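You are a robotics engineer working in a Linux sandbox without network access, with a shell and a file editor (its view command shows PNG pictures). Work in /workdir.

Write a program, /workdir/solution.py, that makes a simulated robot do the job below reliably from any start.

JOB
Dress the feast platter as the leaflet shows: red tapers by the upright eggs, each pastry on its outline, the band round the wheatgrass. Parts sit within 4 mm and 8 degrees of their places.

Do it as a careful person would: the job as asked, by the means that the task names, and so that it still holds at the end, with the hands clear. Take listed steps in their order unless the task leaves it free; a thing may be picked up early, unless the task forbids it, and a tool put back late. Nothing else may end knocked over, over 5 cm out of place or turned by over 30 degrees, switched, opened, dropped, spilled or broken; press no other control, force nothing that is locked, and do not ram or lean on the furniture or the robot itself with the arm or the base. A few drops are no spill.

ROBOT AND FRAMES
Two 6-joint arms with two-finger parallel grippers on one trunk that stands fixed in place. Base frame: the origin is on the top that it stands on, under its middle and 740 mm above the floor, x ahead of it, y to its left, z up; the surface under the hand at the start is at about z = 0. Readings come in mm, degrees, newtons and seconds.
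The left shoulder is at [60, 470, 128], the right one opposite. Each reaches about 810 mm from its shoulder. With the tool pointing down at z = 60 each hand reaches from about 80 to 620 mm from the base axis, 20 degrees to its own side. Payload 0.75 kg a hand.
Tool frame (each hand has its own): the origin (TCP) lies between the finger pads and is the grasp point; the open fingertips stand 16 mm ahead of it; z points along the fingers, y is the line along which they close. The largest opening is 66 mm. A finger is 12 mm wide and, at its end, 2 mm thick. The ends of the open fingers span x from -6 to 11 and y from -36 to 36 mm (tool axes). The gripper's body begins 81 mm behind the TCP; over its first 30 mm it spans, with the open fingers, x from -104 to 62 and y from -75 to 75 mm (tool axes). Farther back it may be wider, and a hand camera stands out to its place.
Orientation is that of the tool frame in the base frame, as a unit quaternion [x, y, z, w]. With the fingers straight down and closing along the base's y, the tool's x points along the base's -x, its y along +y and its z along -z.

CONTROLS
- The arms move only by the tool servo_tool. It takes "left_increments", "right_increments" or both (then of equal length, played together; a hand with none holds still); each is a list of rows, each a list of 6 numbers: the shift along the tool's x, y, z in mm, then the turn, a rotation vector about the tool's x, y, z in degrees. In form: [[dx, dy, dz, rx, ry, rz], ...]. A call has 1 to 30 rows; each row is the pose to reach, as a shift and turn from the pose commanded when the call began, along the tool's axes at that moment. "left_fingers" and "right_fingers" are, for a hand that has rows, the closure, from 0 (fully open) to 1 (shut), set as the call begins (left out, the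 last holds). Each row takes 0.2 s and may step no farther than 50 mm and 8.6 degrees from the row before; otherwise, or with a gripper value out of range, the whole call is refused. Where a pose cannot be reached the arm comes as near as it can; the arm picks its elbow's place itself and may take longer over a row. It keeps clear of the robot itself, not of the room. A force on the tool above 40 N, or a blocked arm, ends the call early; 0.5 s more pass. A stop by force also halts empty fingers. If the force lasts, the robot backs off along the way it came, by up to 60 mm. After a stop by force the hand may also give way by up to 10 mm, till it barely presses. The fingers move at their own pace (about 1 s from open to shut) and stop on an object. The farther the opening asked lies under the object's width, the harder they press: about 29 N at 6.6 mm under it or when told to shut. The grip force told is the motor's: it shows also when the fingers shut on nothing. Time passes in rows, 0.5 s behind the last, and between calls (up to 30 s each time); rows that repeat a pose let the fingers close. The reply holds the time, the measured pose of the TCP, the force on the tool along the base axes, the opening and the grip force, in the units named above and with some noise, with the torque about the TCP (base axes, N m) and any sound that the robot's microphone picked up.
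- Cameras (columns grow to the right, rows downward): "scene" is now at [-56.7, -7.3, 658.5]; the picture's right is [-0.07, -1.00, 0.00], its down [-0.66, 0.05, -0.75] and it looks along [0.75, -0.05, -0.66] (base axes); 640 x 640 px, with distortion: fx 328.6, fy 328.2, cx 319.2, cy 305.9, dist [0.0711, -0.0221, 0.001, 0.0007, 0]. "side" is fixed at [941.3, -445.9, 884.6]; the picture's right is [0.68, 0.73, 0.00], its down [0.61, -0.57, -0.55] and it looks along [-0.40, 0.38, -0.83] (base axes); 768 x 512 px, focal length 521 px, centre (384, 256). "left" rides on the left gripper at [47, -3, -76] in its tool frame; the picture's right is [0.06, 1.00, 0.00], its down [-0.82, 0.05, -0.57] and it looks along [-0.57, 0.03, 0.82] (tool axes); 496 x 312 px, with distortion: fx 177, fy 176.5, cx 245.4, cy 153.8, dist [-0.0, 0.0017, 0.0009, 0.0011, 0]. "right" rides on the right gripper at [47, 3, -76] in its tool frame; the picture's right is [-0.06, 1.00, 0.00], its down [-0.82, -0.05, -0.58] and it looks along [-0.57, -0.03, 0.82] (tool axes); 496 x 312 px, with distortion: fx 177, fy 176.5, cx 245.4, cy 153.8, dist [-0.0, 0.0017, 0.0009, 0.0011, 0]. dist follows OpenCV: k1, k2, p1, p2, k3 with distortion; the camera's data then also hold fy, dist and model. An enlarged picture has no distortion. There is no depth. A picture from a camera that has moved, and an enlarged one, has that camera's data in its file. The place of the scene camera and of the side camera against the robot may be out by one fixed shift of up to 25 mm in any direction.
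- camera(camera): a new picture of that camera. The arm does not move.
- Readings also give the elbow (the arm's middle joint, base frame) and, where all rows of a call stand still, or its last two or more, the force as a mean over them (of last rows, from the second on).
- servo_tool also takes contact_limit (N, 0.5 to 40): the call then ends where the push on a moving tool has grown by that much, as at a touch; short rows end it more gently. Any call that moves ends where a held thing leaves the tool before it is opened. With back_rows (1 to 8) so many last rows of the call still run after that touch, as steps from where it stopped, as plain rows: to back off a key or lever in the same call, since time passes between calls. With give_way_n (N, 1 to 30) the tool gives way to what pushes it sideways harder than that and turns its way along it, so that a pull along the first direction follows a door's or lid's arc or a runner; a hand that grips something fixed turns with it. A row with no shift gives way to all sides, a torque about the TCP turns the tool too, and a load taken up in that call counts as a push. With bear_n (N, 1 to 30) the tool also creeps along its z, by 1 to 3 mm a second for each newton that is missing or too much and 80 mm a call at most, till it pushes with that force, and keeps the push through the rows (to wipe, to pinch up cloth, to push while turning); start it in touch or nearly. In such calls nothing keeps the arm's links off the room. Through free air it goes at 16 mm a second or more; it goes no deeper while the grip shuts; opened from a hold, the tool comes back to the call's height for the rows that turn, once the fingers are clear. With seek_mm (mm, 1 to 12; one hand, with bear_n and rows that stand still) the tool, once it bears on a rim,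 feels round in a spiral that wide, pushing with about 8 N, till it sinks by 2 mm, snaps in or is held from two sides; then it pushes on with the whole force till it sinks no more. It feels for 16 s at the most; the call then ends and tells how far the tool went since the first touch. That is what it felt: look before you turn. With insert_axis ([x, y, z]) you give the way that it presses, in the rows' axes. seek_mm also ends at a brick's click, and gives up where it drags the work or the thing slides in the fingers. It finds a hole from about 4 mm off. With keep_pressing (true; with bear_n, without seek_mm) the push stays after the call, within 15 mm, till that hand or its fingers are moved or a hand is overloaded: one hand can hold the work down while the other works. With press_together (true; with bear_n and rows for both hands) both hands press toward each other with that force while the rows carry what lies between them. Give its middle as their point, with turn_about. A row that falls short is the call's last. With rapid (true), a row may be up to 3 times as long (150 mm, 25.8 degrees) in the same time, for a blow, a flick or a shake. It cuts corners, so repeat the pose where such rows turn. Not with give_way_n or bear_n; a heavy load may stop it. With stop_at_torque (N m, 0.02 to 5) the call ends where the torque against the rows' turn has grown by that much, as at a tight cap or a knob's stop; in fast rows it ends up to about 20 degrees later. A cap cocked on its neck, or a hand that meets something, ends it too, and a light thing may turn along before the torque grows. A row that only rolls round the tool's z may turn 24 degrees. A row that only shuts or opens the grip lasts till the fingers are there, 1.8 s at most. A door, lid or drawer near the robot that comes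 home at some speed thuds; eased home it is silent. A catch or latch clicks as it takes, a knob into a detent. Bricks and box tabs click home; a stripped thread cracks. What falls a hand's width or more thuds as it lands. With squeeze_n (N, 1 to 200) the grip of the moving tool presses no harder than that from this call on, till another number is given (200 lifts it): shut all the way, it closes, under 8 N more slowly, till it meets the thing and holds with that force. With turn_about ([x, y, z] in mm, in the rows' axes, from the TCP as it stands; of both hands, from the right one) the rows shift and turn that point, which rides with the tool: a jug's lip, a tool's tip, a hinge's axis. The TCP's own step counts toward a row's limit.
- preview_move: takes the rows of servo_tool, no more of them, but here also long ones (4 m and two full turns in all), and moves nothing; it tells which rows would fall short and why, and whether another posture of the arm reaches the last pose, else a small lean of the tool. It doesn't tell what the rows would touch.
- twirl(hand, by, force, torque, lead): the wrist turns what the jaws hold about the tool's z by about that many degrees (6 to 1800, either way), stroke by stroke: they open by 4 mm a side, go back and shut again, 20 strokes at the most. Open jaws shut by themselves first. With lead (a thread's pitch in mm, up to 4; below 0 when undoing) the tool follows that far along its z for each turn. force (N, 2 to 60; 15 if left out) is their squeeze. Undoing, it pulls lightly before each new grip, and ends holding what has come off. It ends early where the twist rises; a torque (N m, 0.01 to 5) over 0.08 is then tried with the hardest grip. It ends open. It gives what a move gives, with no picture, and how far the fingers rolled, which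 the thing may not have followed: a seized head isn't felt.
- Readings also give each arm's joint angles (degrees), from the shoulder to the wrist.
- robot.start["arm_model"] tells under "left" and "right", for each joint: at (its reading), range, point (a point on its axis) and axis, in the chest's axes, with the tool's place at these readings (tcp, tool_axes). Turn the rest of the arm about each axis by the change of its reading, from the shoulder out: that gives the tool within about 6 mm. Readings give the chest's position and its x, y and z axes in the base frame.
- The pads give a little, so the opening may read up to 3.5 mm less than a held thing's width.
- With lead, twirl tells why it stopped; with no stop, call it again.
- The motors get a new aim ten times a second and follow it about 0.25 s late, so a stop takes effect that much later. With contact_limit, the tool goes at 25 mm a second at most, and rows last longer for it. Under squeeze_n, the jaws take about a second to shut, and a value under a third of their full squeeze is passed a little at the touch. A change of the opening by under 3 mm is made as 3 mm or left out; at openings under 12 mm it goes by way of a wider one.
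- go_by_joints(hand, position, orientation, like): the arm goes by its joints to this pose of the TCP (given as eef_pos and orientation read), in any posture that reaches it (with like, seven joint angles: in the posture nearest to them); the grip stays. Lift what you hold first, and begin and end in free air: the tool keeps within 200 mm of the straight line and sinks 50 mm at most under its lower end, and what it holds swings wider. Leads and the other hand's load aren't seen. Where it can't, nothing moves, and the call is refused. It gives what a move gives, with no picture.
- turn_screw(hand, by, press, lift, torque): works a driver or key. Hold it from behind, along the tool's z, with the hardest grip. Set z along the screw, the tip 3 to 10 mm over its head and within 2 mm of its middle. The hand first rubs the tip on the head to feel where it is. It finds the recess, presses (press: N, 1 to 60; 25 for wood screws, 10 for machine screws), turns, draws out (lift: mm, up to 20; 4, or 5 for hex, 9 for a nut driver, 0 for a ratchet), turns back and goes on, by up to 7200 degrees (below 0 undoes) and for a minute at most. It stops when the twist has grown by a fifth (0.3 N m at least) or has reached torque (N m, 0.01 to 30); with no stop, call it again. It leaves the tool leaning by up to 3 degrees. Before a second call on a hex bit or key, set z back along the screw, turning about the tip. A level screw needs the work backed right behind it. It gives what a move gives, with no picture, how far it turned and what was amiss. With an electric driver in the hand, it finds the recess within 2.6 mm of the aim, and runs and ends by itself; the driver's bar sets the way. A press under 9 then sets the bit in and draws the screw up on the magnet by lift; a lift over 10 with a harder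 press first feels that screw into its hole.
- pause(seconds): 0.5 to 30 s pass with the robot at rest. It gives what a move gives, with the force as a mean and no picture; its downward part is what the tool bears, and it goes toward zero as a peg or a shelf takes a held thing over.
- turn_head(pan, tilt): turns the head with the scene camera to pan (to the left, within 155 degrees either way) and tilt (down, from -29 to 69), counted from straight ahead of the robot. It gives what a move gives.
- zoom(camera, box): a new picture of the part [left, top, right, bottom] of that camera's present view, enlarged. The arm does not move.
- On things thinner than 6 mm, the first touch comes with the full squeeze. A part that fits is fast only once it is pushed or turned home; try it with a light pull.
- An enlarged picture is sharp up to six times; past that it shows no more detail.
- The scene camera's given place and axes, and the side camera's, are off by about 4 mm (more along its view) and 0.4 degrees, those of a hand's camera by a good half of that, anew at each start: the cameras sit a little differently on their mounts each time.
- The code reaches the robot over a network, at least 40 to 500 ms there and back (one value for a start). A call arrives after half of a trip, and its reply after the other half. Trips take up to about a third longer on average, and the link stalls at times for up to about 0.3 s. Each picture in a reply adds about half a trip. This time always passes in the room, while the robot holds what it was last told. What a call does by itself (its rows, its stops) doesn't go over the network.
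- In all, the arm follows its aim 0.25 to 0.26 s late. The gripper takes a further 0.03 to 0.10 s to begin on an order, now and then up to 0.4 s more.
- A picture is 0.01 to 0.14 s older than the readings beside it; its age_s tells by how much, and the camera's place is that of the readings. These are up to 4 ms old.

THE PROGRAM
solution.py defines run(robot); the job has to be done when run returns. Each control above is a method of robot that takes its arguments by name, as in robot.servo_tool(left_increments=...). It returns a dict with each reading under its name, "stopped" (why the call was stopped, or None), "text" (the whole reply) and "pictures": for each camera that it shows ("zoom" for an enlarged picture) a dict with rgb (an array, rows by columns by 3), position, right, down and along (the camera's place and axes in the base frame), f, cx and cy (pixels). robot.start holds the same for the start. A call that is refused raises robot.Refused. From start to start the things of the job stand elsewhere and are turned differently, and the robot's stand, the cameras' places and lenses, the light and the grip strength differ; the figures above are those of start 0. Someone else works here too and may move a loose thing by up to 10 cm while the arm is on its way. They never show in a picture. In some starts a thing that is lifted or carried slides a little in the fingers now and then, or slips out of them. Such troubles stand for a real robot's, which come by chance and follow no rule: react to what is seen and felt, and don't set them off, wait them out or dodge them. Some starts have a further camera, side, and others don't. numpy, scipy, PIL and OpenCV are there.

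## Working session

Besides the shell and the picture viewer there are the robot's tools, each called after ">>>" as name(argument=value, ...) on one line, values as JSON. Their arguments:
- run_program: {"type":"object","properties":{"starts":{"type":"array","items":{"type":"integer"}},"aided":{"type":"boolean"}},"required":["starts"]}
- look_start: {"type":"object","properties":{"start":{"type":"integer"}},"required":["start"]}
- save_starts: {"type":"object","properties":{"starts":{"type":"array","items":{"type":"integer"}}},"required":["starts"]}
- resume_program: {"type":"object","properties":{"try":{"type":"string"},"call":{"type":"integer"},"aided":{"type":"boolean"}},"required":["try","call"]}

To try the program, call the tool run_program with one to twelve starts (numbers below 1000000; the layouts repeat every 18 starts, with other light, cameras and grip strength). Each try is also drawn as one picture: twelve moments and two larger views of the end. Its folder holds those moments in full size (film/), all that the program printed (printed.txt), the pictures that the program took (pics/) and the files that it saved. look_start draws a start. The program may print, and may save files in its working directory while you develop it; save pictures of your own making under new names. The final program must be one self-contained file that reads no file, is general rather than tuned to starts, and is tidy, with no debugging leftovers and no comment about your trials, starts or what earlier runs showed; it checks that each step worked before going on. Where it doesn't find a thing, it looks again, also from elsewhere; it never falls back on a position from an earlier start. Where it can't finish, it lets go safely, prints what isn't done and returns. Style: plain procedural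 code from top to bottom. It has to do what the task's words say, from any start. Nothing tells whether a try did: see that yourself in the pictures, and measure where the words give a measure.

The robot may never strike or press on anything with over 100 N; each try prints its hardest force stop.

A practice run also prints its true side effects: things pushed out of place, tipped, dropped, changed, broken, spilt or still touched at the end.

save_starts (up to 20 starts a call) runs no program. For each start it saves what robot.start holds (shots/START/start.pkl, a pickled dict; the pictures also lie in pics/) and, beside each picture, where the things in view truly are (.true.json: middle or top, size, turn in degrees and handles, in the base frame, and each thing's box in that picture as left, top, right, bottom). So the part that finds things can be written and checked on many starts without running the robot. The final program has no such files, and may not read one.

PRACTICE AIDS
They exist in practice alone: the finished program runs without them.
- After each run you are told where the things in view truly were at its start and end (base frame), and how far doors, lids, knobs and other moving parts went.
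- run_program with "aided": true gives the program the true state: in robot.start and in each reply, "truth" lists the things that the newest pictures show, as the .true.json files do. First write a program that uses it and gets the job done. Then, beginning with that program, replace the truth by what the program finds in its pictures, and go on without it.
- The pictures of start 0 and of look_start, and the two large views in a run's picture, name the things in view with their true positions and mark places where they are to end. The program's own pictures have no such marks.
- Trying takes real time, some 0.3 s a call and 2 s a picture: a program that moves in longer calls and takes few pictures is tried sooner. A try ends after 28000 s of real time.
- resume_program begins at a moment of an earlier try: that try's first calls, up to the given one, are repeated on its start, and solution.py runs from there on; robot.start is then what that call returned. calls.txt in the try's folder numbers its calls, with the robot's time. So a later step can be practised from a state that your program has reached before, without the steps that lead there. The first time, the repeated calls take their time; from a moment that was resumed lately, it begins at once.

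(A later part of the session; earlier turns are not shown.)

```bash
cd /workdir && cat src/p1_base.py src/p2_see.py
```

```text
"""Dress the feast platter: wheatgrass, band, tapers, eggs, pakhlava, shekerbura.

Neither arm reaches the far side of the platter, so both hands turn it by its rim
between placements and turn it back at the end. Units are mm and degrees.
"""
import itertools

import cv2
import numpy as np
from numpy.lib.stride_tricks import sliding_window_view
from scipy.spatial import ConvexHull
from scipy.spatial.transform import Rotation

inv, norm = np.linalg.inv, np.linalg.norm
HANDS = ("left", "right")
OTHER = {"left": "right", "right": "left"}
ARM = {}
LENS = {}
WORLD = {}


class Trouble(Exception):
    """A step did not work."""


# ---------------------------------------------------------------- geometry

def frame(position=(0, 0, 0), rotation=np.eye(3)):
    position, rotation = np.asarray(position, float), np.asarray(rotation, float)
    pose = np.zeros(np.broadcast_shapes(position.shape[:-1], rotation.shape[:-2]) + (4, 4))
    pose[..., :3, :3], pose[..., :3, 3], pose[..., 3, 3] = rotation, position, 1
    return pose


def turn(axis, angle):
    angle = np.radians(angle)
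    k = "xyz".index(axis)
    i, j = (k + 1) % 3, (k + 2) % 3
    pose = np.zeros(np.shape(angle) + (4, 4))
    pose[..., k, k] = pose[..., 3, 3] = 1
    pose[..., i, i] = pose[..., j, j] = np.cos(angle)
    pose[..., j, i], pose[..., i, j] = np.sin(angle), -np.sin(angle)
    return pose


def shift(x=0.0, y=0.0, z=0.0):
    return frame(np.stack(np.broadcast_arrays(x, y, z), -1))


def to_row(pose):
    return np.r_[pose[:3, 3], Rotation.from_matrix(pose[:3, :3]).as_rotvec(degrees=True)]


def from_row(row):
    return frame(row[:3], Rotation.from_rotvec(row[3:], degrees=True).as_matrix())


def apply(pose, points):
    return np.asarray(points, float) @ pose[:3, :3].T + pose[:3, 3]


def unit(vectors):
    return vectors / np.maximum(norm(vectors, axis=-1, keepdims=True), 1e-9)


def wrap(angle, period=360):
    return (angle + period / 2) % period - period / 2


def heading(vector):
    return np.degrees(np.arctan2(vector[..., 1], vector[..., 0]))


def angle_between(a, b):
    return np.degrees(np.arccos(np.clip(np.sum(unit(np.asarray(a)) * unit(np.asarray(b)), -1), -1, 1)))


def circle(radius, height, count):
    angles = np.arange(count) * 2 * np.pi / count
    return np.c_[radius * np.cos(angles), radius * np.sin(angles), np.full(count, float(height))]


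def jacobian(function, count, step=1e-3):
    value = function(np.zeros(count))
    return value, np.array([(function(step * e) - value) / step for e in np.eye(count)]).T


def pointing_down(position, yaw=0.0, lean=0.0, azimuth=0.0):
    """Tool pose whose fingers point down, tipped by lean towards the azimuth."""
    return (frame(position) @ turn("z", azimuth) @ turn("y", -np.asarray(lean))
            @ turn("z", np.subtract(yaw, azimuth)) @ turn("y", 180))


# ---------------------------------------------------------------- the arms' kinematics

SIDE = {"left": -1.0, "right": 1.0}
SHOULDER = {"left": np.array([60.0, 470, 128]), "right": np.array([60.0, -470, 128])}
UPPER_ARM, FOREARM, HAND_LENGTH = np.hypot(60, 300), 300.0, 199.7
ELBOW_SET = np.degrees(np.arctan2(60, 300))
JOINT_LOW = np.array([-120, -60, 26, -125, 12, -168])
JOINT_HIGH = np.array([120, 67, 150, 125, 122, 168])


def links(hand, q):
    """Frames of the six joints and of the tool, as the robot reckons them."""
    side, q = SIDE[hand], np.asarray(q)
    steps = (frame(SHOULDER[hand]) @ turn("z", side * q[..., 0]), turn("y", q[..., 1]),
             shift(60, 0, 300) @ turn("y", q[..., 2]), turn("z", side * q[..., 3]),
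             shift(z=FOREARM) @ turn("y", q[..., 4]), turn("z", side * q[..., 5]), shift(z=HAND_LENGTH))
    return list(itertools.accumulate(steps, np.matmul))


def link_angles(hand, pose):
    """The inverse of links; out of reach the elbow comes out straight."""
    side = SIDE[hand]
    wrist = pose[..., :3, 3] - HAND_LENGTH * pose[..., :3, 2] - SHOULDER[hand]
    azimuth, span = heading(wrist), np.minimum(norm(wrist, axis=-1), UPPER_ARM + FOREARM - 1e-6)
    bend = np.degrees(np.arccos((span ** 2 - UPPER_ARM ** 2 - FOREARM ** 2) / (2 * UPPER_ARM * FOREARM)))
    inner = np.degrees(np.arccos((span ** 2 + UPPER_ARM ** 2 - FOREARM ** 2) / (2 * UPPER_ARM * span)))
    upper = angle_between(wrist, [0, 0, 1]) - inner
    rest = turn("y", -upper - bend) @ turn("z", -azimuth) @ pose
    return np.stack([side * azimuth, upper - ELBOW_SET, bend + ELBOW_SET, side * heading(rest[..., :, 2]),
                     np.degrees(np.arccos(np.clip(rest[..., 2, 2], -1, 1))),
                     side * np.degrees(np.arctan2(rest[..., 2, 1], -rest[..., 2, 0]))], -1)


def tool_at(hand, q):
    """Where the tool truly is at these joint readings."""
    return ARM[hand]["base"] @ links(hand, q + ARM[hand]["offsets"])[-1]


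def joints_for(hand, pose):
    return link_angles(hand, inv(ARM[hand]["base"]) @ pose) - ARM[hand]["offsets"]


def joint_margin(hand, q):
    """How many degrees the posture is inside the range that is worked in."""
    straight = q[..., 2] + ARM[hand]["offsets"][2] - JOINT_LOW[2] + 3
    return np.minimum(np.minimum(q - JOINT_LOW, JOINT_HIGH - q).min(-1), straight)


def allowed(q):
    """The nearest posture that keeps off the joints' stops."""
    return np.clip(q, JOINT_LOW - [20, 20, 12, 20, 7, 4], JOINT_HIGH + [20, 2, 20, 20, 2.5, 4])


def tool(hand):
    return tool_at(hand, ARM[hand]["q"])


# ---------------------------------------------------------------- moving soft joints

FRICTION = np.array([0.15, 0.78, 0.43, 0.2, 0.17, 0.14])
SAG = np.array([0, 1.15, 0.3, 0.55, 0.22, 0])


def reading_pose(reply, hand):
    return frame(reply[hand + "_eef_pos"], Rotation.from_quat(reply[hand + "_orientation"]).as_matrix())


def note(reply):
    for hand in HANDS:
        ARM[hand].update(q=link_angles(hand, reading_pose(reply, hand)), gap=reply[hand + "_finger_gap"],
                         angles=np.delete(reply[hand + "_joint angles"], 2))
    return reply


def lag_terms(hand, q, way):
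    """Per joint: a constant, its share of the weight and its direction of travel."""
    parts = links(hand, q)
    weights = {1: ((20, 0, 206), 0.8), 2: ((0, 0, 170), 0.8), 5: ((-15, 0, 55), 0.85)}
    load = np.zeros(6)
    for joint, axis in ((1, parts[1][:3, 1]), (2, parts[2][:3, 1]), (3, SIDE[hand] * parts[3][:3, 2]),
                        (4, parts[4][:3, 1])):
        for link, (centre, mass) in weights.items():
            if link >= joint:
                lever = apply(parts[link], centre) - parts[joint][:3, 3]
                load[joint] += np.cross(lever, [0, 0, -mass]) @ axis
    return np.c_[np.ones(6), load / [1, 850, 400, 50, 50, 1], way]


def learn_lag(hand, aim, way):
    """Update the model of how far each joint comes to rest from its command."""
    arm = ARM[hand]
    terms = lag_terms(hand, arm["q"], way)
    for j in np.nonzero(way)[0]:
        surprise = aim[j] - arm["q"][j] - terms[j] @ arm["lag"][j]
        spread = arm["lag_spread"][j] + np.diag([0.015, 0.005, 0.005]) ** 2
        gain = spread @ terms[j] / (terms[j] @ spread @ terms[j] + (0.1 + 0.3 * FRICTION[j]) ** 2)
        arm["lag"][j] += gain * np.clip(surprise, -1, 1)
        arm["lag_spread"][j] = spread - np.outer(gain, terms[j] @ spread)


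def anchor(robot, hand):
    """Tell the arm a pose outright, so that later increments count from a known command."""
    arm = ARM[hand]
    arm["sent"] = links(hand, arm["q"] + np.sum(lag_terms(hand, arm["q"], np.zeros(6)) * arm["lag"], 1))[-1]
    note(robot.go_by_joints(hand=hand, position=arm["sent"][:3, 3].tolist(),
                            orientation=Rotation.from_matrix(arm["sent"][:3, :3]).as_quat().tolist(),
                            like=np.insert(arm["angles"], 2, 0).tolist()))


def commands(hand, path):
    """Poses to command so that the joints follow the path in spite of sag and friction."""
    arm = ARM[hand]
    rest, way, poses = arm["q"].copy(), np.zeros(6), []
    for q in path:
        moving = np.abs(q - rest) > 0.04
        way, rest = np.where(moving, np.sign(q - rest), way), np.where(moving, q, rest)
        aim = q + np.sum(lag_terms(hand, q, way) * arm["lag"], 1)
        poses.append(links(hand, allowed(aim))[-1])
    travelled = np.abs(path[-1] - [arm["q"], *path][max(0, len(path) - 4)]) > 0.5
    return poses, aim, way * travelled


def play(robot, poses, **options):
    """Command a list of poses for each hand, together; returns why it stopped, if it did."""
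    rows = {hand: [ARM[hand]["sent"]] for hand in poses}
    for k in range(max(map(len, poses.values())) + 1):
        steps = {hand: to_row(inv(rows[hand][-1]) @ poses[hand][min(k, len(poses[hand]) - 1)]) for hand in poses}
        pieces = 1 + int(max(max(norm(step[:3]) / 48, norm(step[3:]) / 8.4) for step in steps.values()))
        for hand in poses:
            rows[hand] += [rows[hand][-1] @ from_row(steps[hand] * (n + 1) / pieces) for n in range(pieces)]
    for first in range(1, len(rows[hand]), 30):
        batch = {hand: rows[hand][first:first + 30] for hand in poses}
        reply = note(robot.servo_tool(**options, **{
            hand + "_increments": [to_row(inv(ARM[hand]["sent"]) @ pose).tolist() for pose in batch[hand]]
            for hand in poses}))
        for hand in poses:
            ARM[hand]["sent"] = reading_pose(reply, hand) if reply["stopped"] else batch[hand][-1]
        if reply["stopped"]:
            return reply["stopped"]
        for hand in poses:
            if np.abs(link_angles(hand, ARM[hand]["sent"]) - ARM[hand]["q"])[:3].max() > 7:
                anchor(robot, hand)
                return "the arm fell short"
    return None


def drive(robot, paths, free=True, **options):
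    """Follow a list of joint postures with each hand; returns why it stopped, if it did."""
    plans = {hand: commands(hand, path) for hand, path in paths.items()}
    stopped = play(robot, {hand: plans[hand][0] for hand in paths}, **options)
    if free and not stopped:
        for hand in paths:
            learn_lag(hand, *plans[hand][1:])
    return stopped


def line(hand, start, end, pace, spin=5.0):
    """Joint postures along a straight move, at most pace mm and spin degrees a row."""
    step = to_row(inv(start) @ end)
    count = 1 + int(max(norm(step[:3]) / pace, norm(step[3:]) / spin))
    return [allowed(joints_for(hand, start @ from_row(step * (k + 1) / count))) for k in range(count)]


def settle(robot, hand, pose, point=(0, 0, 0), sideways=0.8, upright=1.3, tries=5):
    """Trim the tool till a point on it is where the pose puts it; returns the error that is left.

    Small errors are taken up by elbow and wrist, which stick less than the shoulder.
    """
    arm = ARM[hand]
    for attempt in range(tries + 1):
        def misfit(change):
            now = tool_at(hand, arm["q"] + change)
            return np.r_[apply(now, point) - apply(pose, point), to_row(inv(pose) @ now)[3:] * [0.3, 0.3, 1]]
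        error, slope = jacobian(misfit, 6)
        blocked = attempt > 2 and norm(error[:3]) > 9
        if attempt == tries or blocked or (norm(error[:2]) < sideways and abs(error[2]) < upright and norm(error[3:]) < 1):
            return error[:3]
        used = np.arange(6) >= (0 if norm(error[:3]) > 5 or norm(error[3:5]) > 0.6 else 2)
        change = np.zeros(6)
        change[used] = -np.linalg.lstsq(slope[:, used], error, rcond=None)[0]
        way = np.sign(change) * (np.abs(change) > 0.05)
        middle = np.sum(lag_terms(hand, arm["q"], np.zeros(6)) * arm["lag"], 1)
        pull = link_angles(hand, arm["sent"]) - arm["q"] - middle
        friction = np.maximum(arm["lag"][:, 2], FRICTION)
        pull = np.where(way == 0, 0.5 * pull, way * np.clip(way * pull, 0.5 * friction, 1.6 * friction))
        stopped = play(robot, {hand: [links(hand, allowed(arm["q"] + middle + pull + 0.8 * change))[-1]]})
        if stopped:
            raise Trouble(f"the {hand} hand was stopped: {stopped}")


def closure(gap):
    return float(np.clip(1 - gap / 66, 0, 1))


def fingers(robot, gaps, squeeze=None, rows=5):
    """Set the opening of one or both hands while the arms stand still."""
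    options = {} if squeeze is None else {"squeeze_n": squeeze}
    for hand, gap in gaps.items():
        options.update({hand + "_increments": [[0.0] * 6] * rows, hand + "_fingers": closure(gap)})
    return note(robot.servo_tool(**options))["stopped"]


# ---------------------------------------------------------------- pictures

def given_pose(picture):
    axes = np.array([picture["right"], picture["down"], picture["along"]], float).T
    return frame(picture["position"], Rotation.from_matrix(axes).as_matrix())


def camera_pose(camera):
    return WORLD["scene"] if camera == "scene" else tool(camera) @ ARM[camera]["mount"]


def project(view, points):
    local = apply(inv(view["pose"]), points)
    return local[..., :2] / np.maximum(local[..., 2:], 1) * view["f"] + view["centre"]


def rays(view, pixels):
    local = (np.asarray(pixels, float) - view["centre"]) / view["f"]
    return unit(np.concatenate([local, np.ones(local.shape[:-1] + (1,))], -1) @ view["pose"][:3, :3].T)


def at_height(view, pixels, height):
    """The points at that height which the pixels show."""
    ray, eye = rays(view, pixels), view["pose"][:3, 3]
    return eye + ray * (height - eye[2]) / np.minimum(ray[..., 2:], -1e-3)


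def sample(image, pixels):
    """Interpolated values at the pixels, not-a-number outside the picture."""
    flat = pixels.reshape(-1, 2).astype(np.float32) - 0.5
    grid = np.pad(flat, ((0, 1000 - len(flat) % 1000), (0, 0))).reshape(-1, 1000, 2)
    values = cv2.remap(image, grid[..., 0], grid[..., 1], cv2.INTER_LINEAR, borderValue=(np.nan,) * 4)
    return values.reshape((-1,) + image.shape[2:])[:len(flat)].reshape(pixels.shape[:-1] + image.shape[2:])


def look(robot, camera, points=None):
    """An enlarged picture that takes in the given points, or the whole view."""
    lens = LENS[camera]
    size = np.array(lens["rgb"].shape[1::-1], float)
    middle, part = size / 2, 1.0
    if points is not None:
        local = apply(inv(camera_pose(camera)), points)
        flat = np.clip(local[:, :2] / np.maximum(local[:, 2:], 10), -1.6, 1.6)
        k1, k2 = np.asarray(lens.get("dist", (0, 0)))[:2]
        square = np.sum(flat ** 2, 1, keepdims=True)
        pixels = np.clip(flat * (1 + k1 * square + k2 * square ** 2) * lens["f"] + [lens["cx"], lens["cy"]], 0, size)
        part = np.clip(np.max(np.ptp(pixels, axis=0) / size), 1 / 6, 1)
        middle = np.clip((pixels.min(0) + pixels.max(0)) / 2, part * size / 2, size - part * size / 2)
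    box = np.r_[middle - part * size / 2, middle + part * size / 2].round().astype(int).tolist()
    return as_view(camera, robot.zoom(camera=camera, box=box)["pictures"]["zoom"])


def as_view(camera, picture):
    view = dict(camera=camera, image=picture["rgb"].astype(np.float32) * LENS[camera]["gain"], f=picture["f"],
                centre=np.array([picture["cx"], picture["cy"]]), pose=WORLD["scene"], arms=arm_bodies(camera))
    if camera != "scene":
        view["q"] = link_angles(camera, given_pose(picture) @ inv(ARM[camera]["given_mount"]))
        view["tool"] = tool_at(camera, view["q"])
        view["pose"] = view["tool"] @ ARM[camera]["mount"]
    return view


def around(centre, radius, low=0.0, high=0.0):
    """Points that span an upright cylinder, to aim a picture at."""
    return np.vstack([circle(radius, low, 12), circle(radius, high, 12)]) + [centre[0], centre[1], 0]


def top_view(view, centre, half, height, scale):
    """The picture laid flat at a height: columns run along x, rows along y."""
    ticks = np.arange(-half, half + scale / 2, scale)
    x, y = np.meshgrid(centre[0] + ticks, centre[1] + ticks)
    return sample(view["image"], project(view, np.stack([x, y, np.full(x.shape, height)], -1)))


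def edge_points(corners, spacing):
    """Points along a closed anticlockwise outline, and its outward normals there."""
    points, normals = [], []
    for a, b in zip(corners, np.roll(corners, -1, 0)):
        count = max(1, int(norm(b - a) / spacing))
        points += [a + (b - a) * (k + 0.5) / count for k in range(count)]
        normals += [unit(np.r_[b[1] - a[1], a[0] - b[0], np.zeros(len(a) - 2)])] * count
    return np.array(points), np.array(normals)


def peak_offset(score, offsets):
    """Where each row of scores peaks, between the samples, and how high."""
    k = np.argmax(score[:, 1:-1], 1) + 1
    before, top, after = (score[np.arange(len(k)), k + n] for n in (-1, 0, 1))
    nudge = np.clip(0.5 * (before - after) / np.minimum(before - 2 * top + after, -1e-6), -1, 1)
    return offsets[k] + nudge * (offsets[1] - offsets[0]), top, k


# ---------------------------------------------------------------- the platter

FLOOR = 5.0
DIAMOND_MARK = np.array([[86.2, 0, 0], [122, -21.8, 0], [157.8, 0, 0], [122, 21.8, 0]])
MOON_MARK = np.array([[105.6 + 39 * np.cos(a), 37.3 * np.sin(a), 0] for a in np.radians(np.arange(-90, 91, 7.5))])
MARKS = ([apply(turn("z", a), DIAMOND_MARK) for a in range(30, 360, 60)]
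         + [apply(turn("z", a), MOON_MARK) for a in range(0, 360, 120)])
MARK_POINTS, MARK_NORMALS = (np.vstack(part) for part in zip(*[edge_points(mark, 2.5) for mark in MARKS]))


def warmth(colours):
    """Nought on white and grey, high on copper."""
    return (colours[..., 0] - colours[..., 2]) / (colours[..., 0] + colours[..., 2] + 10)


def mark_edges(view, platter, reach):
    """Find the white outlines' edges near where they are expected."""
    points, normals = apply(platter, MARK_POINTS), MARK_NORMALS @ platter[:3, :3].T
    pixels = project(view, points)
    along = unit(project(view, points + np.cross([0, 0, 0.5], normals)) - pixels)
    across = along[:, ::-1] * [1, -1]
    across *= np.sign(np.sum(across * (project(view, points + 0.5 * normals) - pixels), 1))[:, None]
    offsets = np.arange(-reach - 3, reach + 3.01, 0.5)
    colours = np.nan_to_num(sample(view["image"], pixels[:, None] + across[:, None] * offsets[:, None]))
    warm, lit = warmth(colours), colours[..., 0] > 45
    step = warm[:, 12:] - warm[:, :-12]
    fitting = (warm[:, :-12] < 0.2) & (step > 0.09) & lit[:, :-12] & lit[:, 12:]
    drop = colours[:, 5:-7, 2] - colours[:, 7:-5, 2]
    found, strength, k = peak_offset(drop * cv2.dilate(np.uint8(fitting), np.ones((1, 3))), offsets[6:-6])
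    good = (strength > 12) & fitting[np.arange(len(k)), k]
    glare = colours[np.arange(len(k)), k + 12, 2] / (colours[np.arange(len(k)), k, 2] + 1)
    return good, pixels + across * found[:, None], across, np.clip(glare, 0, 1.2)


def fit_marks(view, platter, spread, reaches):
    """Adjust the platter's pose to one picture; returns it, its information and the edges that agree."""
    start, bias = platter, np.zeros(3)
    prior = np.diag(1 / np.r_[spread, 0.3, 0.3, 1.0] ** 2)
    for reach in reaches:
        good, found, across, glare = mark_edges(view, platter, reach)
        if good.sum() < 12:
            return start, prior[:6, :6], 0
        for _ in range(3):
            def misfit(change):
                wider, blur, shine = bias + change[6:]
                pixels = project(view, apply(platter @ from_row(change[:6]), MARK_POINTS + wider * MARK_NORMALS))
                return (np.sum((pixels - found) * across, 1) + blur + shine * glare)[good]
            error, slope = jacobian(misfit, 9)
            weight = 1 / (0.3 * (1 + (4 * error / reach) ** 2)) ** 2
            information = slope.T @ (slope * weight[:, None]) + prior
            gone = np.r_[to_row(inv(start) @ platter), bias]
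            change = -np.linalg.solve(information, slope.T @ (weight * error) + prior @ gone)
            platter, bias = platter @ from_row(change[:6]), bias + change[6:]
    return platter, inv(inv(information)[:6, :6]), int(np.sum(np.abs(error) < 0.8))


def search_platter(view, centre, half, yaws):
    """The platter's rough pose, by matching its pattern over a wide area."""
    image = np.nan_to_num(top_view(view, centre, half + 180, FLOOR, 3))
    lit, warm = np.float32(image[..., 0] > 45), np.clip(warmth(image), 0.03, 0.55)
    weight = cv2.GaussianBlur(lit, (0, 0), 9) + 1e-3
    flat = lit * (cv2.GaussianBlur(warm * lit, (0, 0), 9) / weight - warm)
    flat /= np.sqrt(cv2.GaussianBlur(flat ** 2, (0, 0), 9) / weight) + 0.05
    best = (-np.inf, None)
    for yaw in yaws:
        pattern = np.zeros((121, 121), np.float32)
        cv2.circle(pattern, (60, 60), 59, 0.4, -1)
        cv2.circle(pattern, (60, 60), 55, -0.4, -1)
        for mark in MARKS:
            cv2.fillPoly(pattern, [np.int32((apply(turn("z", yaw), mark)[:, :2] / 3 + 60) * 16)], 1.0, shift=4)
        _, score, _, at = cv2.minMaxLoc(cv2.matchTemplate(flat, pattern, cv2.TM_CCORR))
        if score > best[0]:
            best = (score, shift(*(np.asarray(centre[:2]) - half + 3 * np.array(at)), FLOOR) @ turn("z", yaw))
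    return best[1]


def balance(camera, view, platter):
    """Set the camera's colour gains so that the outlines come out an even white."""
    colours = sample(view["image"], project(view, apply(platter, MARK_POINTS - 5 * MARK_NORMALS)))
    colours = colours[(warmth(colours) < 0.25) & (colours[:, 0] > 60)]
    LENS[camera]["gain"] = LENS[camera]["gain"] * np.float32(200 / np.median(colours, 0))


def level_world(robot):
    """Find the platter and correct the scene camera's pose so that the platter lies level on the table."""
    centre = np.array([510.0, 0])
    for half in (180, 300):
        view = look(robot, "scene", around(centre, half + 150))
        platter = search_platter(view, centre, half, range(-60, 60, 3))
        view = look(robot, "scene", around(platter[:3, 3], 185))
        platter, _, count = fit_marks(view, platter, [10, 10, 20, 1, 1, 3], (16, 10, 6, 3))
        if count > 150:
            break
    else:
        raise Trouble("the platter was not found")
    balance("scene", view, platter)
    view = look(robot, "scene", around(platter[:3, 3], 170))
    platter = fit_marks(view, platter, [10, 10, 20, 1, 1, 3], (4, 2, 2))[0]
    level = shift(*platter[:2, 3], FLOOR) @ turn("z", heading(platter[:3, 0]))
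    WORLD.update(scene=level @ inv(platter) @ WORLD["scene"], platter=level)
```

```bash
cd /workdir && cat src/p3a_models.py src/p3b_fit.py
```

```text
# ---------------------------------------------------------------- what the things look like

def saturation(colours):
    return (colours[..., 0] - colours[..., 2]) / (colours[..., 0] + 12)


def hue(colours):
    """Nought on red and grey, one on yellow."""
    return (colours[..., 1] - colours[..., 2]) / np.maximum(colours[..., 0] - colours[..., 2], 0.14 * colours[..., 0] + 8)


def ramp(values, low, high):
    return np.clip((values - low) / (high - low), 0, 1)


def redness(colours):
    return ramp((colours[..., 0] - 2.6 * colours[..., 1] + 1.6 * colours[..., 2]) / (colours[..., 0] + 20), 0.05, 0.4)


def not_red(colours):
    return 1 - redness(colours)


def yellowness(colours):
    return ramp(saturation(colours), 0.48, 0.72) * ramp(hue(colours), 0.5, 0.62) * ramp(hue(colours), 1.15, 0.95)


def greenness(colours):
    return ramp((colours[..., 1] - np.maximum(colours[..., 0], colours[..., 2])) / (colours[..., 1] + 8), -0.05, 0.15)


def leafiness(colours):
    """High on grass, half as high on the soil under it."""
    return 0.6 * greenness(colours) + 0.6 * ramp(colours[..., 2], 110, 35)


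def whiteness(colours):
    return 1.5 * ramp(np.abs(saturation(colours)), 0.45, 0.08) * ramp(colours[..., 0], 40, 80)


def bakedness(colours):
    return ramp(saturation(colours), 0.42, 0.66) * ramp(hue(colours), 0.1, 0.22) * ramp(hue(colours), 0.72, 0.62)


def glaze(colours):
    return ramp(colours[..., 0] - colours[..., 2], 50, 140) * ramp(hue(colours), 0.66, 0.56) * ramp(hue(colours), 0.2, 0.3)


def paleness(colours):
    return ramp(saturation(colours), 0.68, 0.42) * ramp(colours[..., 0], 40, 80)


def creaminess(colours):
    return 8 * np.clip(hue(colours), 0.45, 0.8) * (colours[..., 0] > colours[..., 1])


def doughiness(colours):
    return ramp(hue(colours), 0.38, 0.58)


def darkness(colours):
    return -2.5 * np.log(np.maximum(colours[..., 2], 0) + 10)


def copper(colours):
    return ramp(saturation(colours), 0.42, 0.62)


def lathe(profile, count=32):
    return np.vstack([circle(radius, height, count) for radius, height in profile])


def box(xs, ys, zs):
    return np.array(list(itertools.product(xs, ys, zs)), float)


def balls(centres, radius):
    return np.c_[centres, np.full(len(centres), float(radius))]


def part(points, tint, count=None, depth=2.5, normals=None):
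    """A convex body, or with normals a flat mark, whose tint is stronger inside its outline than outside."""
    return dict(points=points, tint=tint, count=count or len(points), depth=depth, normals=normals)


def model(parts, cover, solid=None, skin=(), **facts):
    """Parts are what is seen of a thing, cover is the balls that others keep clear of, solid what hides others.

    Skin lists points inside the thing with the tint that shows there.
    """
    solid = [parts[0]["points"]] if solid is None else solid
    body = np.vstack(solid)
    ways = np.vstack([unit(lathe([(1, -1), (1, 0), (1, 1)], 12)), [[0, 0, -1], [0, 0, 1]]])
    return dict(parts=parts, balls=np.vstack(cover), body=body, middle=(body.min(0) + body.max(0)) / 2,
                radius=norm(np.ptp(body, axis=0)) / 2, hulls=[np.c_[ways, -(ways @ p.T).max(1)] for p in solid],
                skin=skin, **facts)


def herringbone():
    points, normals = [], []
    for row, slope, count in ((-6, 1, 8), (0, -1, 8), (6, 1, 6)):
        along, across = unit(np.array([[5, 4 * slope, 0], [-4 * slope, 5, 0]]))
        for y, run, side in itertools.product(np.arange(count) * 4 - 2 * count + 2, (-1.7, 1.7), (-1, 1)):
            points.append([row + 0.6, y, 21.4 - 0.03 * row] + run * along + 0.7 * side * across)
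            normals.append(side * across)
    return part(np.array(points), darkness, depth=0.65, normals=np.array(normals))


def taper_model(tint):
    stick = lathe([(5.8, 0), (5.8, 80.2), (3.1, 87.5)], 16)
    return model([part(stick, tint, 48), part(stick[16:], tint, 24)],
                 [balls(box([0], [0], range(4, 90, 6)), 6.7)],
                 skin=[(box([0], [0], range(22, 80, 5)), tint)], count=3, hand="right", width=12)


LATITUDES = np.radians(np.linspace(-90, 90, 21))
EGG = lathe(zip(20.3 * np.cos(LATITUDES) * (1 - 0.06 * np.sin(LATITUDES)),
                np.maximum(26.3 + 27.6 * np.sin(LATITUDES), 0)), 24)
POT, GRASS = lathe([(23.5, 0), (28.5, 33), (28.5, 35.5)]), lathe([(23.2, 36), (22.5, 89)], 24)
DIAMOND = edge_points(np.array([[33.0, 0, 0], [0, 20, 0], [-33, 0, 0], [0, -20, 0]]), 4.5)[0]
PRISM = np.vstack([[[33, 0, z], [0, 20, z], [-33, 0, z], [0, -20, z]] for z in (0.0, 20.5)])
HALF_DISC = np.array([[35.7 * np.cos(a) - 15, 34.7 * np.sin(a), 0] for a in LATITUDES])
DOME = apply(turn("y", 1.8), np.vstack([HALF_DISC * scale + [x, 0, z]
                                        for scale, x, z in ((1, 0, 12.2), (0.82, -0.8, 17.7), (0.58, -1, 21.2))]))
CRUST = edge_points(HALF_DISC[::2] * 0.92, 4.5)[0]
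SHEET = np.array([[x, y, z] for x, z in ((0, 0), (-144, 263), (-149, 261)) for y in (-210, 210)], float)
STAND = edge_points(np.array([[0.0, -210, 2], [0, 210, 2], [-190, 210, 2], [-190, -210, 2]]), 8)
BOARD_TOP, BOARD_HALF = 10.0, np.array([144.0, 119.0])
PLATE = lathe([(161, -FLOOR), (167.7, 12)], 72)
KINDS = {
    "pot": model([part(GRASS, leafiness, 48), part(POT[32:], whiteness, 48), part(POT, whiteness, 32)],
                 [balls(lathe([(19.5, 6), (21, 14), (22.5, 22), (23, 30)], 20), 6),
                  balls(lathe([(12, z) for z in (44, 55, 66, 77, 88)], 8), 12.5)],
                 [POT, lathe([(24, 36), (25.5, 98)])],
                 skin=[(lathe([(12, 58), (12, 72)], 8), greenness)], count=1, hand="right", width=57),
    "band": model([part(lathe([(28.25, 0), (28.25, 17)]), redness, 64, 1.7),
                   *[part(circle(24.8, z, 32), not_red, 24, 1.7) for z in (0, 17)]],
                  [balls(lathe([(24.8, 4), (24.8, 14)], 30), 4)],
                  skin=[(lathe([(26.5, 5), (26.5, 13)], 16), redness)], count=1, hand="right", width=56.5),
    "red taper": taper_model(redness),
    "yellow taper": taper_model(yellowness),
    "egg": model([part(EGG, redness, 64)], [[[0, 0, 19, 19.5], [0, 0, 25, 21.2], [0, 0, 32, 19.3], [0, 0, 38, 16]]],
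                 skin=[(lathe([(12, 26), (10, 38)], 8), redness)], count=3, hand="right", width=42),
    "pakhlava": model([part(PRISM, bakedness, 48), part(PRISM[4:], glaze, 32),
                       part(lathe([(5.2, 21.5), (5.7, 24), (2, 27.5)], 12), paleness, 24)],
                      [balls(np.vstack([DIAMOND * 0.88 + [0, 0, z] for z in (5, 12, 18)]), 2.8), [[0, 0, 16, 12]]],
                      skin=[(DIAMOND * 0.55 + [0, 0, 6], bakedness), (circle(1.5, 24.5, 4), paleness)],
                      count=6, hand="left", width=34.2),
    "shekerbura": model([herringbone(), part(DOME, creaminess, 48)],
                        [balls(np.vstack([CRUST + [0, 0, 5], CRUST + [0, 0, 12], CRUST * 0.7 + [0, 0, 18]]), 3.4),
                         balls(box([1], [-12, 0, 12], [10]), 11)], [np.vstack([HALF_DISC, DOME])],
                        skin=[(CRUST * 0.6 + [0, 0, 7], doughiness)], count=3, hand="left", width=36),
    "cup": model([], [balls(lathe([(21.5, 6), (21.5, 16.5)], 22), 4)], [lathe([(25, 0), (25, 20)], 12)]),
    "holder": model([], [balls(circle(8, 7.5, 8), 5)], [lathe([(12, 0), (12, 12)], 12)]),
    "ring": model([], [balls(lathe([(20.5, 8), (20.5, 17.5)], 24), 3)], [lathe([(23.5, 0), (23.5, 20)], 12)]),
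    "socket": model([], [balls(lathe([(6.5, 7), (6.5, 13)], 8), 3.5)], [lathe([(9.5, 0), (9.5, 16)], 12)]),
    "collar": model([], [balls(circle(26.5, 4, 24), 3.5)], [lathe([(28.5, 0), (28.5, 6.5)], 12)]),
    "platter": model([part(PLATE, copper, 120), part(MARK_POINTS[::2], whiteness, None, 2.5, MARK_NORMALS[::2])],
                     [balls(circle(165, 9.5, 190), 3)], [PLATE * [1, 1, 0]]),
    "board": model([part(box(BOARD_HALF[0] * np.array([-1, 1]), [-BOARD_HALF[1], BOARD_HALF[1]], [BOARD_TOP]),
                         creaminess, 160, 3)], [np.zeros((0, 4))]),
    "leaflet": model([part(STAND[0][STAND[0][:, 0] < -15], whiteness, None, 3, STAND[1][STAND[0][:, 0] < -15])],
                     [balls(box([-146 * t], range(-195, 200, 26), [263 * t]), 20) for t in np.linspace(0.03, 0.96, 12)],
                     [SHEET]),
    "tea things": model([], [balls(box([-150, -110, -70], range(215, 400, 40), [35]), 45),
                             balls(box([-150], range(250, 400, 30), [80]), 40),
                             balls(box(range(20, 230, 35), range(215, 400, 35), [5]), 32)],
                        [box([-190, -30], [160, 400], [0, 10])]),
}
LOOSE = ("pot", "red taper", "yellow taper", "band", "egg", "pakhlava", "shekerbura")
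PASTRIES = ("pakhlava", "shekerbura")


# ---------------------------------------------------------------- fitting outlines

STEP = np.array([0.2, 0.3, 0.3, 0.2, 0, -0.2, -0.3, -0.3, -0.2])


def outline(view, pose, piece, count):
    """Points round a part's outline in the picture, with their pixels and outward normals."""
    points = apply(pose, piece["points"])
    pixels = project(view, points)
    if piece["normals"] is not None:
        ahead = np.cross(pose[:3, 2], piece["normals"] @ pose[:3, :3].T)
        return points, pixels, unit((project(view, points + 0.2 * ahead) - pixels)[:, ::-1] * [-1, 1])
    order = cv2.convexHull(pixels.astype(np.float32), returnPoints=False)[:, 0]
    order = np.r_[order, order[0]]
    sides = np.diff(pixels[order], axis=0)
    run = np.r_[0, np.cumsum(norm(sides, axis=1) + 1e-6)]
    along = (np.arange(count) + 0.5) / count * run[-1]
    k = np.searchsorted(run, along) - 1
    share = ((along - run[k]) / (run[k + 1] - run[k]))[:, None]
    rim = points[order[k]] * (1 - share) + points[order[k + 1]] * share
    return rim, project(view, rim), unit(sides[k, ::-1] * [1, -1])


def middle_of(kind, pose):
    return apply(pose, KINDS[kind]["middle"])


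def look_alike(kind, other):
    """Whether the other thing makes this one's outline hard to tell, even from behind it."""
    theirs, mine = KINDS[other]["parts"], KINDS[kind]["parts"]
    return kind in LOOSE and (theirs[0]["tint"] is mine[0]["tint"] if theirs else other in ("socket", "ring"))


def blockers(view, kind, pose, others):
    """Faces of the bodies that may hide a thing's outline from the camera."""
    eye, found = view["pose"][:3, 3], list(view["arms"])
    ray = middle_of(kind, pose) - eye
    for other in others:
        its_pose, towards = other["pose"], middle_of(other["kind"], other["pose"]) - eye
        scale = min(1, 0.6 * norm(ray) / norm(towards)) if look_alike(kind, other["kind"]) else 1
        nearest = ray * np.clip(scale * towards @ ray / (ray @ ray), 0, 1)
        if norm(scale * towards - nearest) < KINDS[kind]["radius"] + KINDS[other["kind"]]["radius"]:
            its_pose = frame(eye, scale * np.eye(3)) @ frame(-eye) @ its_pose
            found += [planes @ inv(its_pose) for planes in KINDS[other["kind"]]["hulls"]]
    return found


def behind(eye, points, bodies):
    """Which points lie behind one of the convex bodies, seen from the eye."""
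    covered = np.zeros(len(points), bool)
    for planes in bodies:
        start, end = planes[:, :3] @ eye + planes[:, 3], points @ planes[:, :3].T + planes[:, 3]
        crossing = start / np.where(np.abs(start - end) < 1e-9, 1e-9, start - end)
        enter = np.where(start > 0, np.where(end > 0, 1.0, crossing), 0).max(1)
        covered |= enter < np.where((start <= 0) & (end > 0), crossing, 1).min(1)
    return covered


def hidden(view, points, bodies):
    pixels = project(view, points)
    outside = np.any((pixels < 3) | (pixels > np.array(view["image"].shape[1::-1]) - 3), 1)
    return outside | behind(view["pose"][:3, 3], points, bodies)


def find_edges(view, pose, piece, reach, bodies):
    """Look across a part's outline, within reach mm, for the place where its tint falls off."""
    rim, pixels, normals = outline(view, pose, piece, piece["count"])
    scale, reach = view["f"] / norm(rim.mean(0) - view["pose"][:3, 3]), min(reach, 2 * piece["depth"] ** 1.6)
    width = max(0.9 / scale, 0.4 + 0.12 * reach)
    offsets = np.arange(-reach - 1.7 * width, reach + 1.8 * width, width / 3) * scale
    lines = pixels[:, None] + normals[:, None] * offsets[:, None]
    colours = sum(sample(view["image"], lines + k * normals[:, None, ::-1] * [1, -1]) for k in (-1.2, 0, 1.2)) / 3
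    values = piece["tint"](np.nan_to_num(colours)) + 0 * colours[..., 0]
    steps, contrast = (np.nan_to_num(sliding_window_view(row, 9, 1) @ STEP) for row in (values, colours))
    steps *= ramp(norm(contrast, axis=-1), 4, 14)
    nearness = 1 / (1 + 0.5 * (offsets[4:-4] / (reach * scale)) ** 2)
    found, strength, _ = peak_offset(steps * nearness, offsets[4:-4])
    clear = ~hidden(view, rim, bodies)
    return dict(points=apply(inv(pose), rim), pixels=pixels + normals * found[:, None], normals=normals, clear=clear,
                strength=clear * ramp(strength, 0.1, 0.45), scale=np.full(len(rim), scale))


def all_edges(view, pose, parts, reach, bodies):
    edges = [find_edges(view, pose, piece, reach, bodies) for piece in parts]
    return dict({key: np.concatenate([edge[key] for edge in edges]) for key in edges[0]},
                view={key: view[key] for key in ("camera", "pose", "f", "centre")})


def edge_errors(edges, pose):
    """How far, in mm, the outline at this pose lies from the edges found."""
    return np.sum((project(edges["view"], apply(pose, edges["points"])) - edges["pixels"]) * edges["normals"],
                  1) / edges["scale"]


def agreement(edges, pose):
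    """The share of the visible outline that the picture bears out."""
    return np.sum(edges["strength"] * ramp(np.abs(edge_errors(edges, pose)), 1.2, 0.15)) / max(edges["clear"].sum(), 1)


def colouring(view, kind, pose, bodies):
    """How far the picture shows the thing's colours inside its outline."""
    shares = []
    for points, tint in KINDS[kind]["skin"]:
        points = apply(pose, points)
        points = points[~hidden(view, points, bodies)]
        shares += [np.mean(tint(sample(view["image"], project(view, points))))] if len(points) > 2 else []
    return min(shares, default=1.0)


def height_over_ground(kind, pose):
    points = apply(pose, KINDS[kind]["body"])
    return np.min(points[:, 2] - ground(points))


def belief(kind, guess, doubt, axes=np.eye(3), resting=False):
    """What is expected of a pose before looking: a function that gives its surprise."""
    def surprise(pose):
        tilt = (pose[:3, :3] @ guess[:3, :3].T)[[2, 0, 1, 1, 2, 0], [1, 2, 0, 2, 0, 1]]
        change = np.r_[(middle_of(kind, pose) - middle_of(kind, guess)) @ axes, 28.65 * (tilt[:3] - tilt[3:]) @ axes]
        return np.r_[change / doubt, [height_over_ground(kind, pose) / 0.4] if resting else []]
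    return surprise


def adjust(kind, pose, sightings, surprise, reach, slack=(0.01,)):
    """The pose that best meets the edges of one or more pictures.

    Each picture may be shifted by its slack, and may show the thing a little stouter or thinner.
    """
    drift, centre = np.zeros((len(sightings), 4)), frame(KINDS[kind]["middle"])
    spread = np.c_[slack, slack, slack, np.full(len(slack), 0.4)]
    weight = np.concatenate([edges["strength"] / (0.3 + 1.2 / edges["scale"]) ** 2 for edges in sightings])
    for _ in range(2 * len(sightings)):
        def misfit(change):
            trial, drifts = pose @ centre @ from_row(change[:6]) @ inv(centre), drift + change[6:].reshape(-1, 4)
            errors = [edge_errors(edges, frame(off[:3]) @ trial) + off[3] for edges, off in zip(sightings, drifts)]
            return np.concatenate(errors + [surprise(trial), (drifts / spread).ravel()])
        error, slope = jacobian(misfit, 6 + drift.size)
        trust = np.r_[weight / (1 + (2.5 * error[:len(weight)] / reach) ** 2) ** 2, np.ones(len(error) - len(weight))]
        change = -np.linalg.solve(slope.T @ (slope * trust[:, None]), slope.T @ (trust * error))
        pose, drift = pose @ centre @ from_row(change[:6]) @ inv(centre), drift + change[6:].reshape(-1, 4)
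    return pose


def straightened(view, points, grain, border):
    """The picture round the points at grain mm a pixel; the scene camera's as if it looked straight down."""
    pose = frame(view["pose"][:3, 3]) @ turn("x", 180) if view["camera"] == "scene" else view["pose"]
    small = dict(pose=pose, f=np.median(apply(inv(pose), points)[:, 2]) / grain, centre=np.zeros(2))
    pixels = np.clip(project(small, points), -2 * small["f"], 2 * small["f"])
    small["centre"] = border - pixels.min(0)
    grid = np.stack(np.meshgrid(*[np.arange(int(size) + 2 * border) + 0.5 for size in np.ptp(pixels, axis=0)]), -1)
    blur = 0.4 * grain * view["f"] / norm(points.mean(0) - pose[:3, 3])
    return dict(small, image=sample(cv2.GaussianBlur(view["image"], (0, 0), blur),
                                    project(view, pose[:3, 3] + 100 * rays(small, grid))))


def candidates(view, parts, poses, span, grain, taken=()):
    """Shift each rough pose about by span mm to where the picture resembles the thing; best first."""
    spots, half = np.array([apply(pose, parts[0]["points"].mean(0)) for pose in poses]), int(span / grain)
    small = straightened(view, np.vstack([apply(pose, piece["points"]) for pose in poses for piece in parts]),
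                         grain, half + 12)
    image = small["image"]
    free = np.ones(image.shape[:2], np.float32)
    for other in taken:
        for piece in KINDS[other["kind"]]["parts"]:
            if piece["normals"] is None and piece["tint"] is not not_red:
                cv2.fillConvexPoly(free, np.int32(outline(small, other["pose"], piece, 32)[1]), np.nan)
    windows = [sliding_window_view(np.pad(piece["tint"](np.nan_to_num(image)) * free + 0 * image[..., 0], half,
                                          constant_values=np.nan), (2 * half + 1,) * 2) for piece in parts]
    found = []
    for pose, spot in zip(poses, spots):
        score, count = 0, 0
        for piece, window in zip(parts, windows):
            _, pixels, normals = outline(small, pose, piece, piece["count"] // 2)
            inner, outer = (np.clip(np.int32(pixels + way * piece["depth"] / grain * normals), 0,
                                    np.array(image.shape[1::-1]) - 1).T for way in (-1, 1))
            steps = np.clip(window[inner[1], inner[0]] - window[outer[1], outer[0]], -0.5, 0.5)
            score, count = score + np.nansum(steps, 0), count + len(pixels)
        for row, column in np.argwhere((score == cv2.dilate(score, np.ones((9, 9)))) & (score > 0.06 * count)):
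            there = at_height(small, project(small, spot) + [column - half, row - half], spot[2])
            found.append((score[row, column] / count, frame(there - spot) @ pose))
    return [pose for _, pose in sorted(found, key=lambda item: -item[0])]


def sight(view, kind, guesses, span, expect, others, parts=None):
    """Fit a thing to one picture from the best of some guesses; expect gives the belief that goes with a guess."""
    parts = parts or KINDS[kind]["parts"]
    bodies = blockers(view, kind, guesses[0], others)
    rough = span and candidates(view, parts, guesses, span, min(piece["depth"] for piece in parts) / 1.6)
    best = dict(kind=kind, agreement=0.0, view=view)
    for pose in (rough or guesses[:1])[:3]:
        surprise = expect(pose)
        for reach in (4, 2.5, 1.5, 1.2):
            edges = all_edges(view, pose, parts, reach, bodies)
            pose = adjust(kind, pose, [edges], surprise, reach)
        if agreement(edges, pose) >= best["agreement"]:
            best.update(pose=pose, agreement=agreement(edges, pose), edges=edges, visible=edges["clear"].mean(),
                        colouring=colouring(view, kind, pose, bodies))
        if best["agreement"] > 0.8:
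            break
    return best
```

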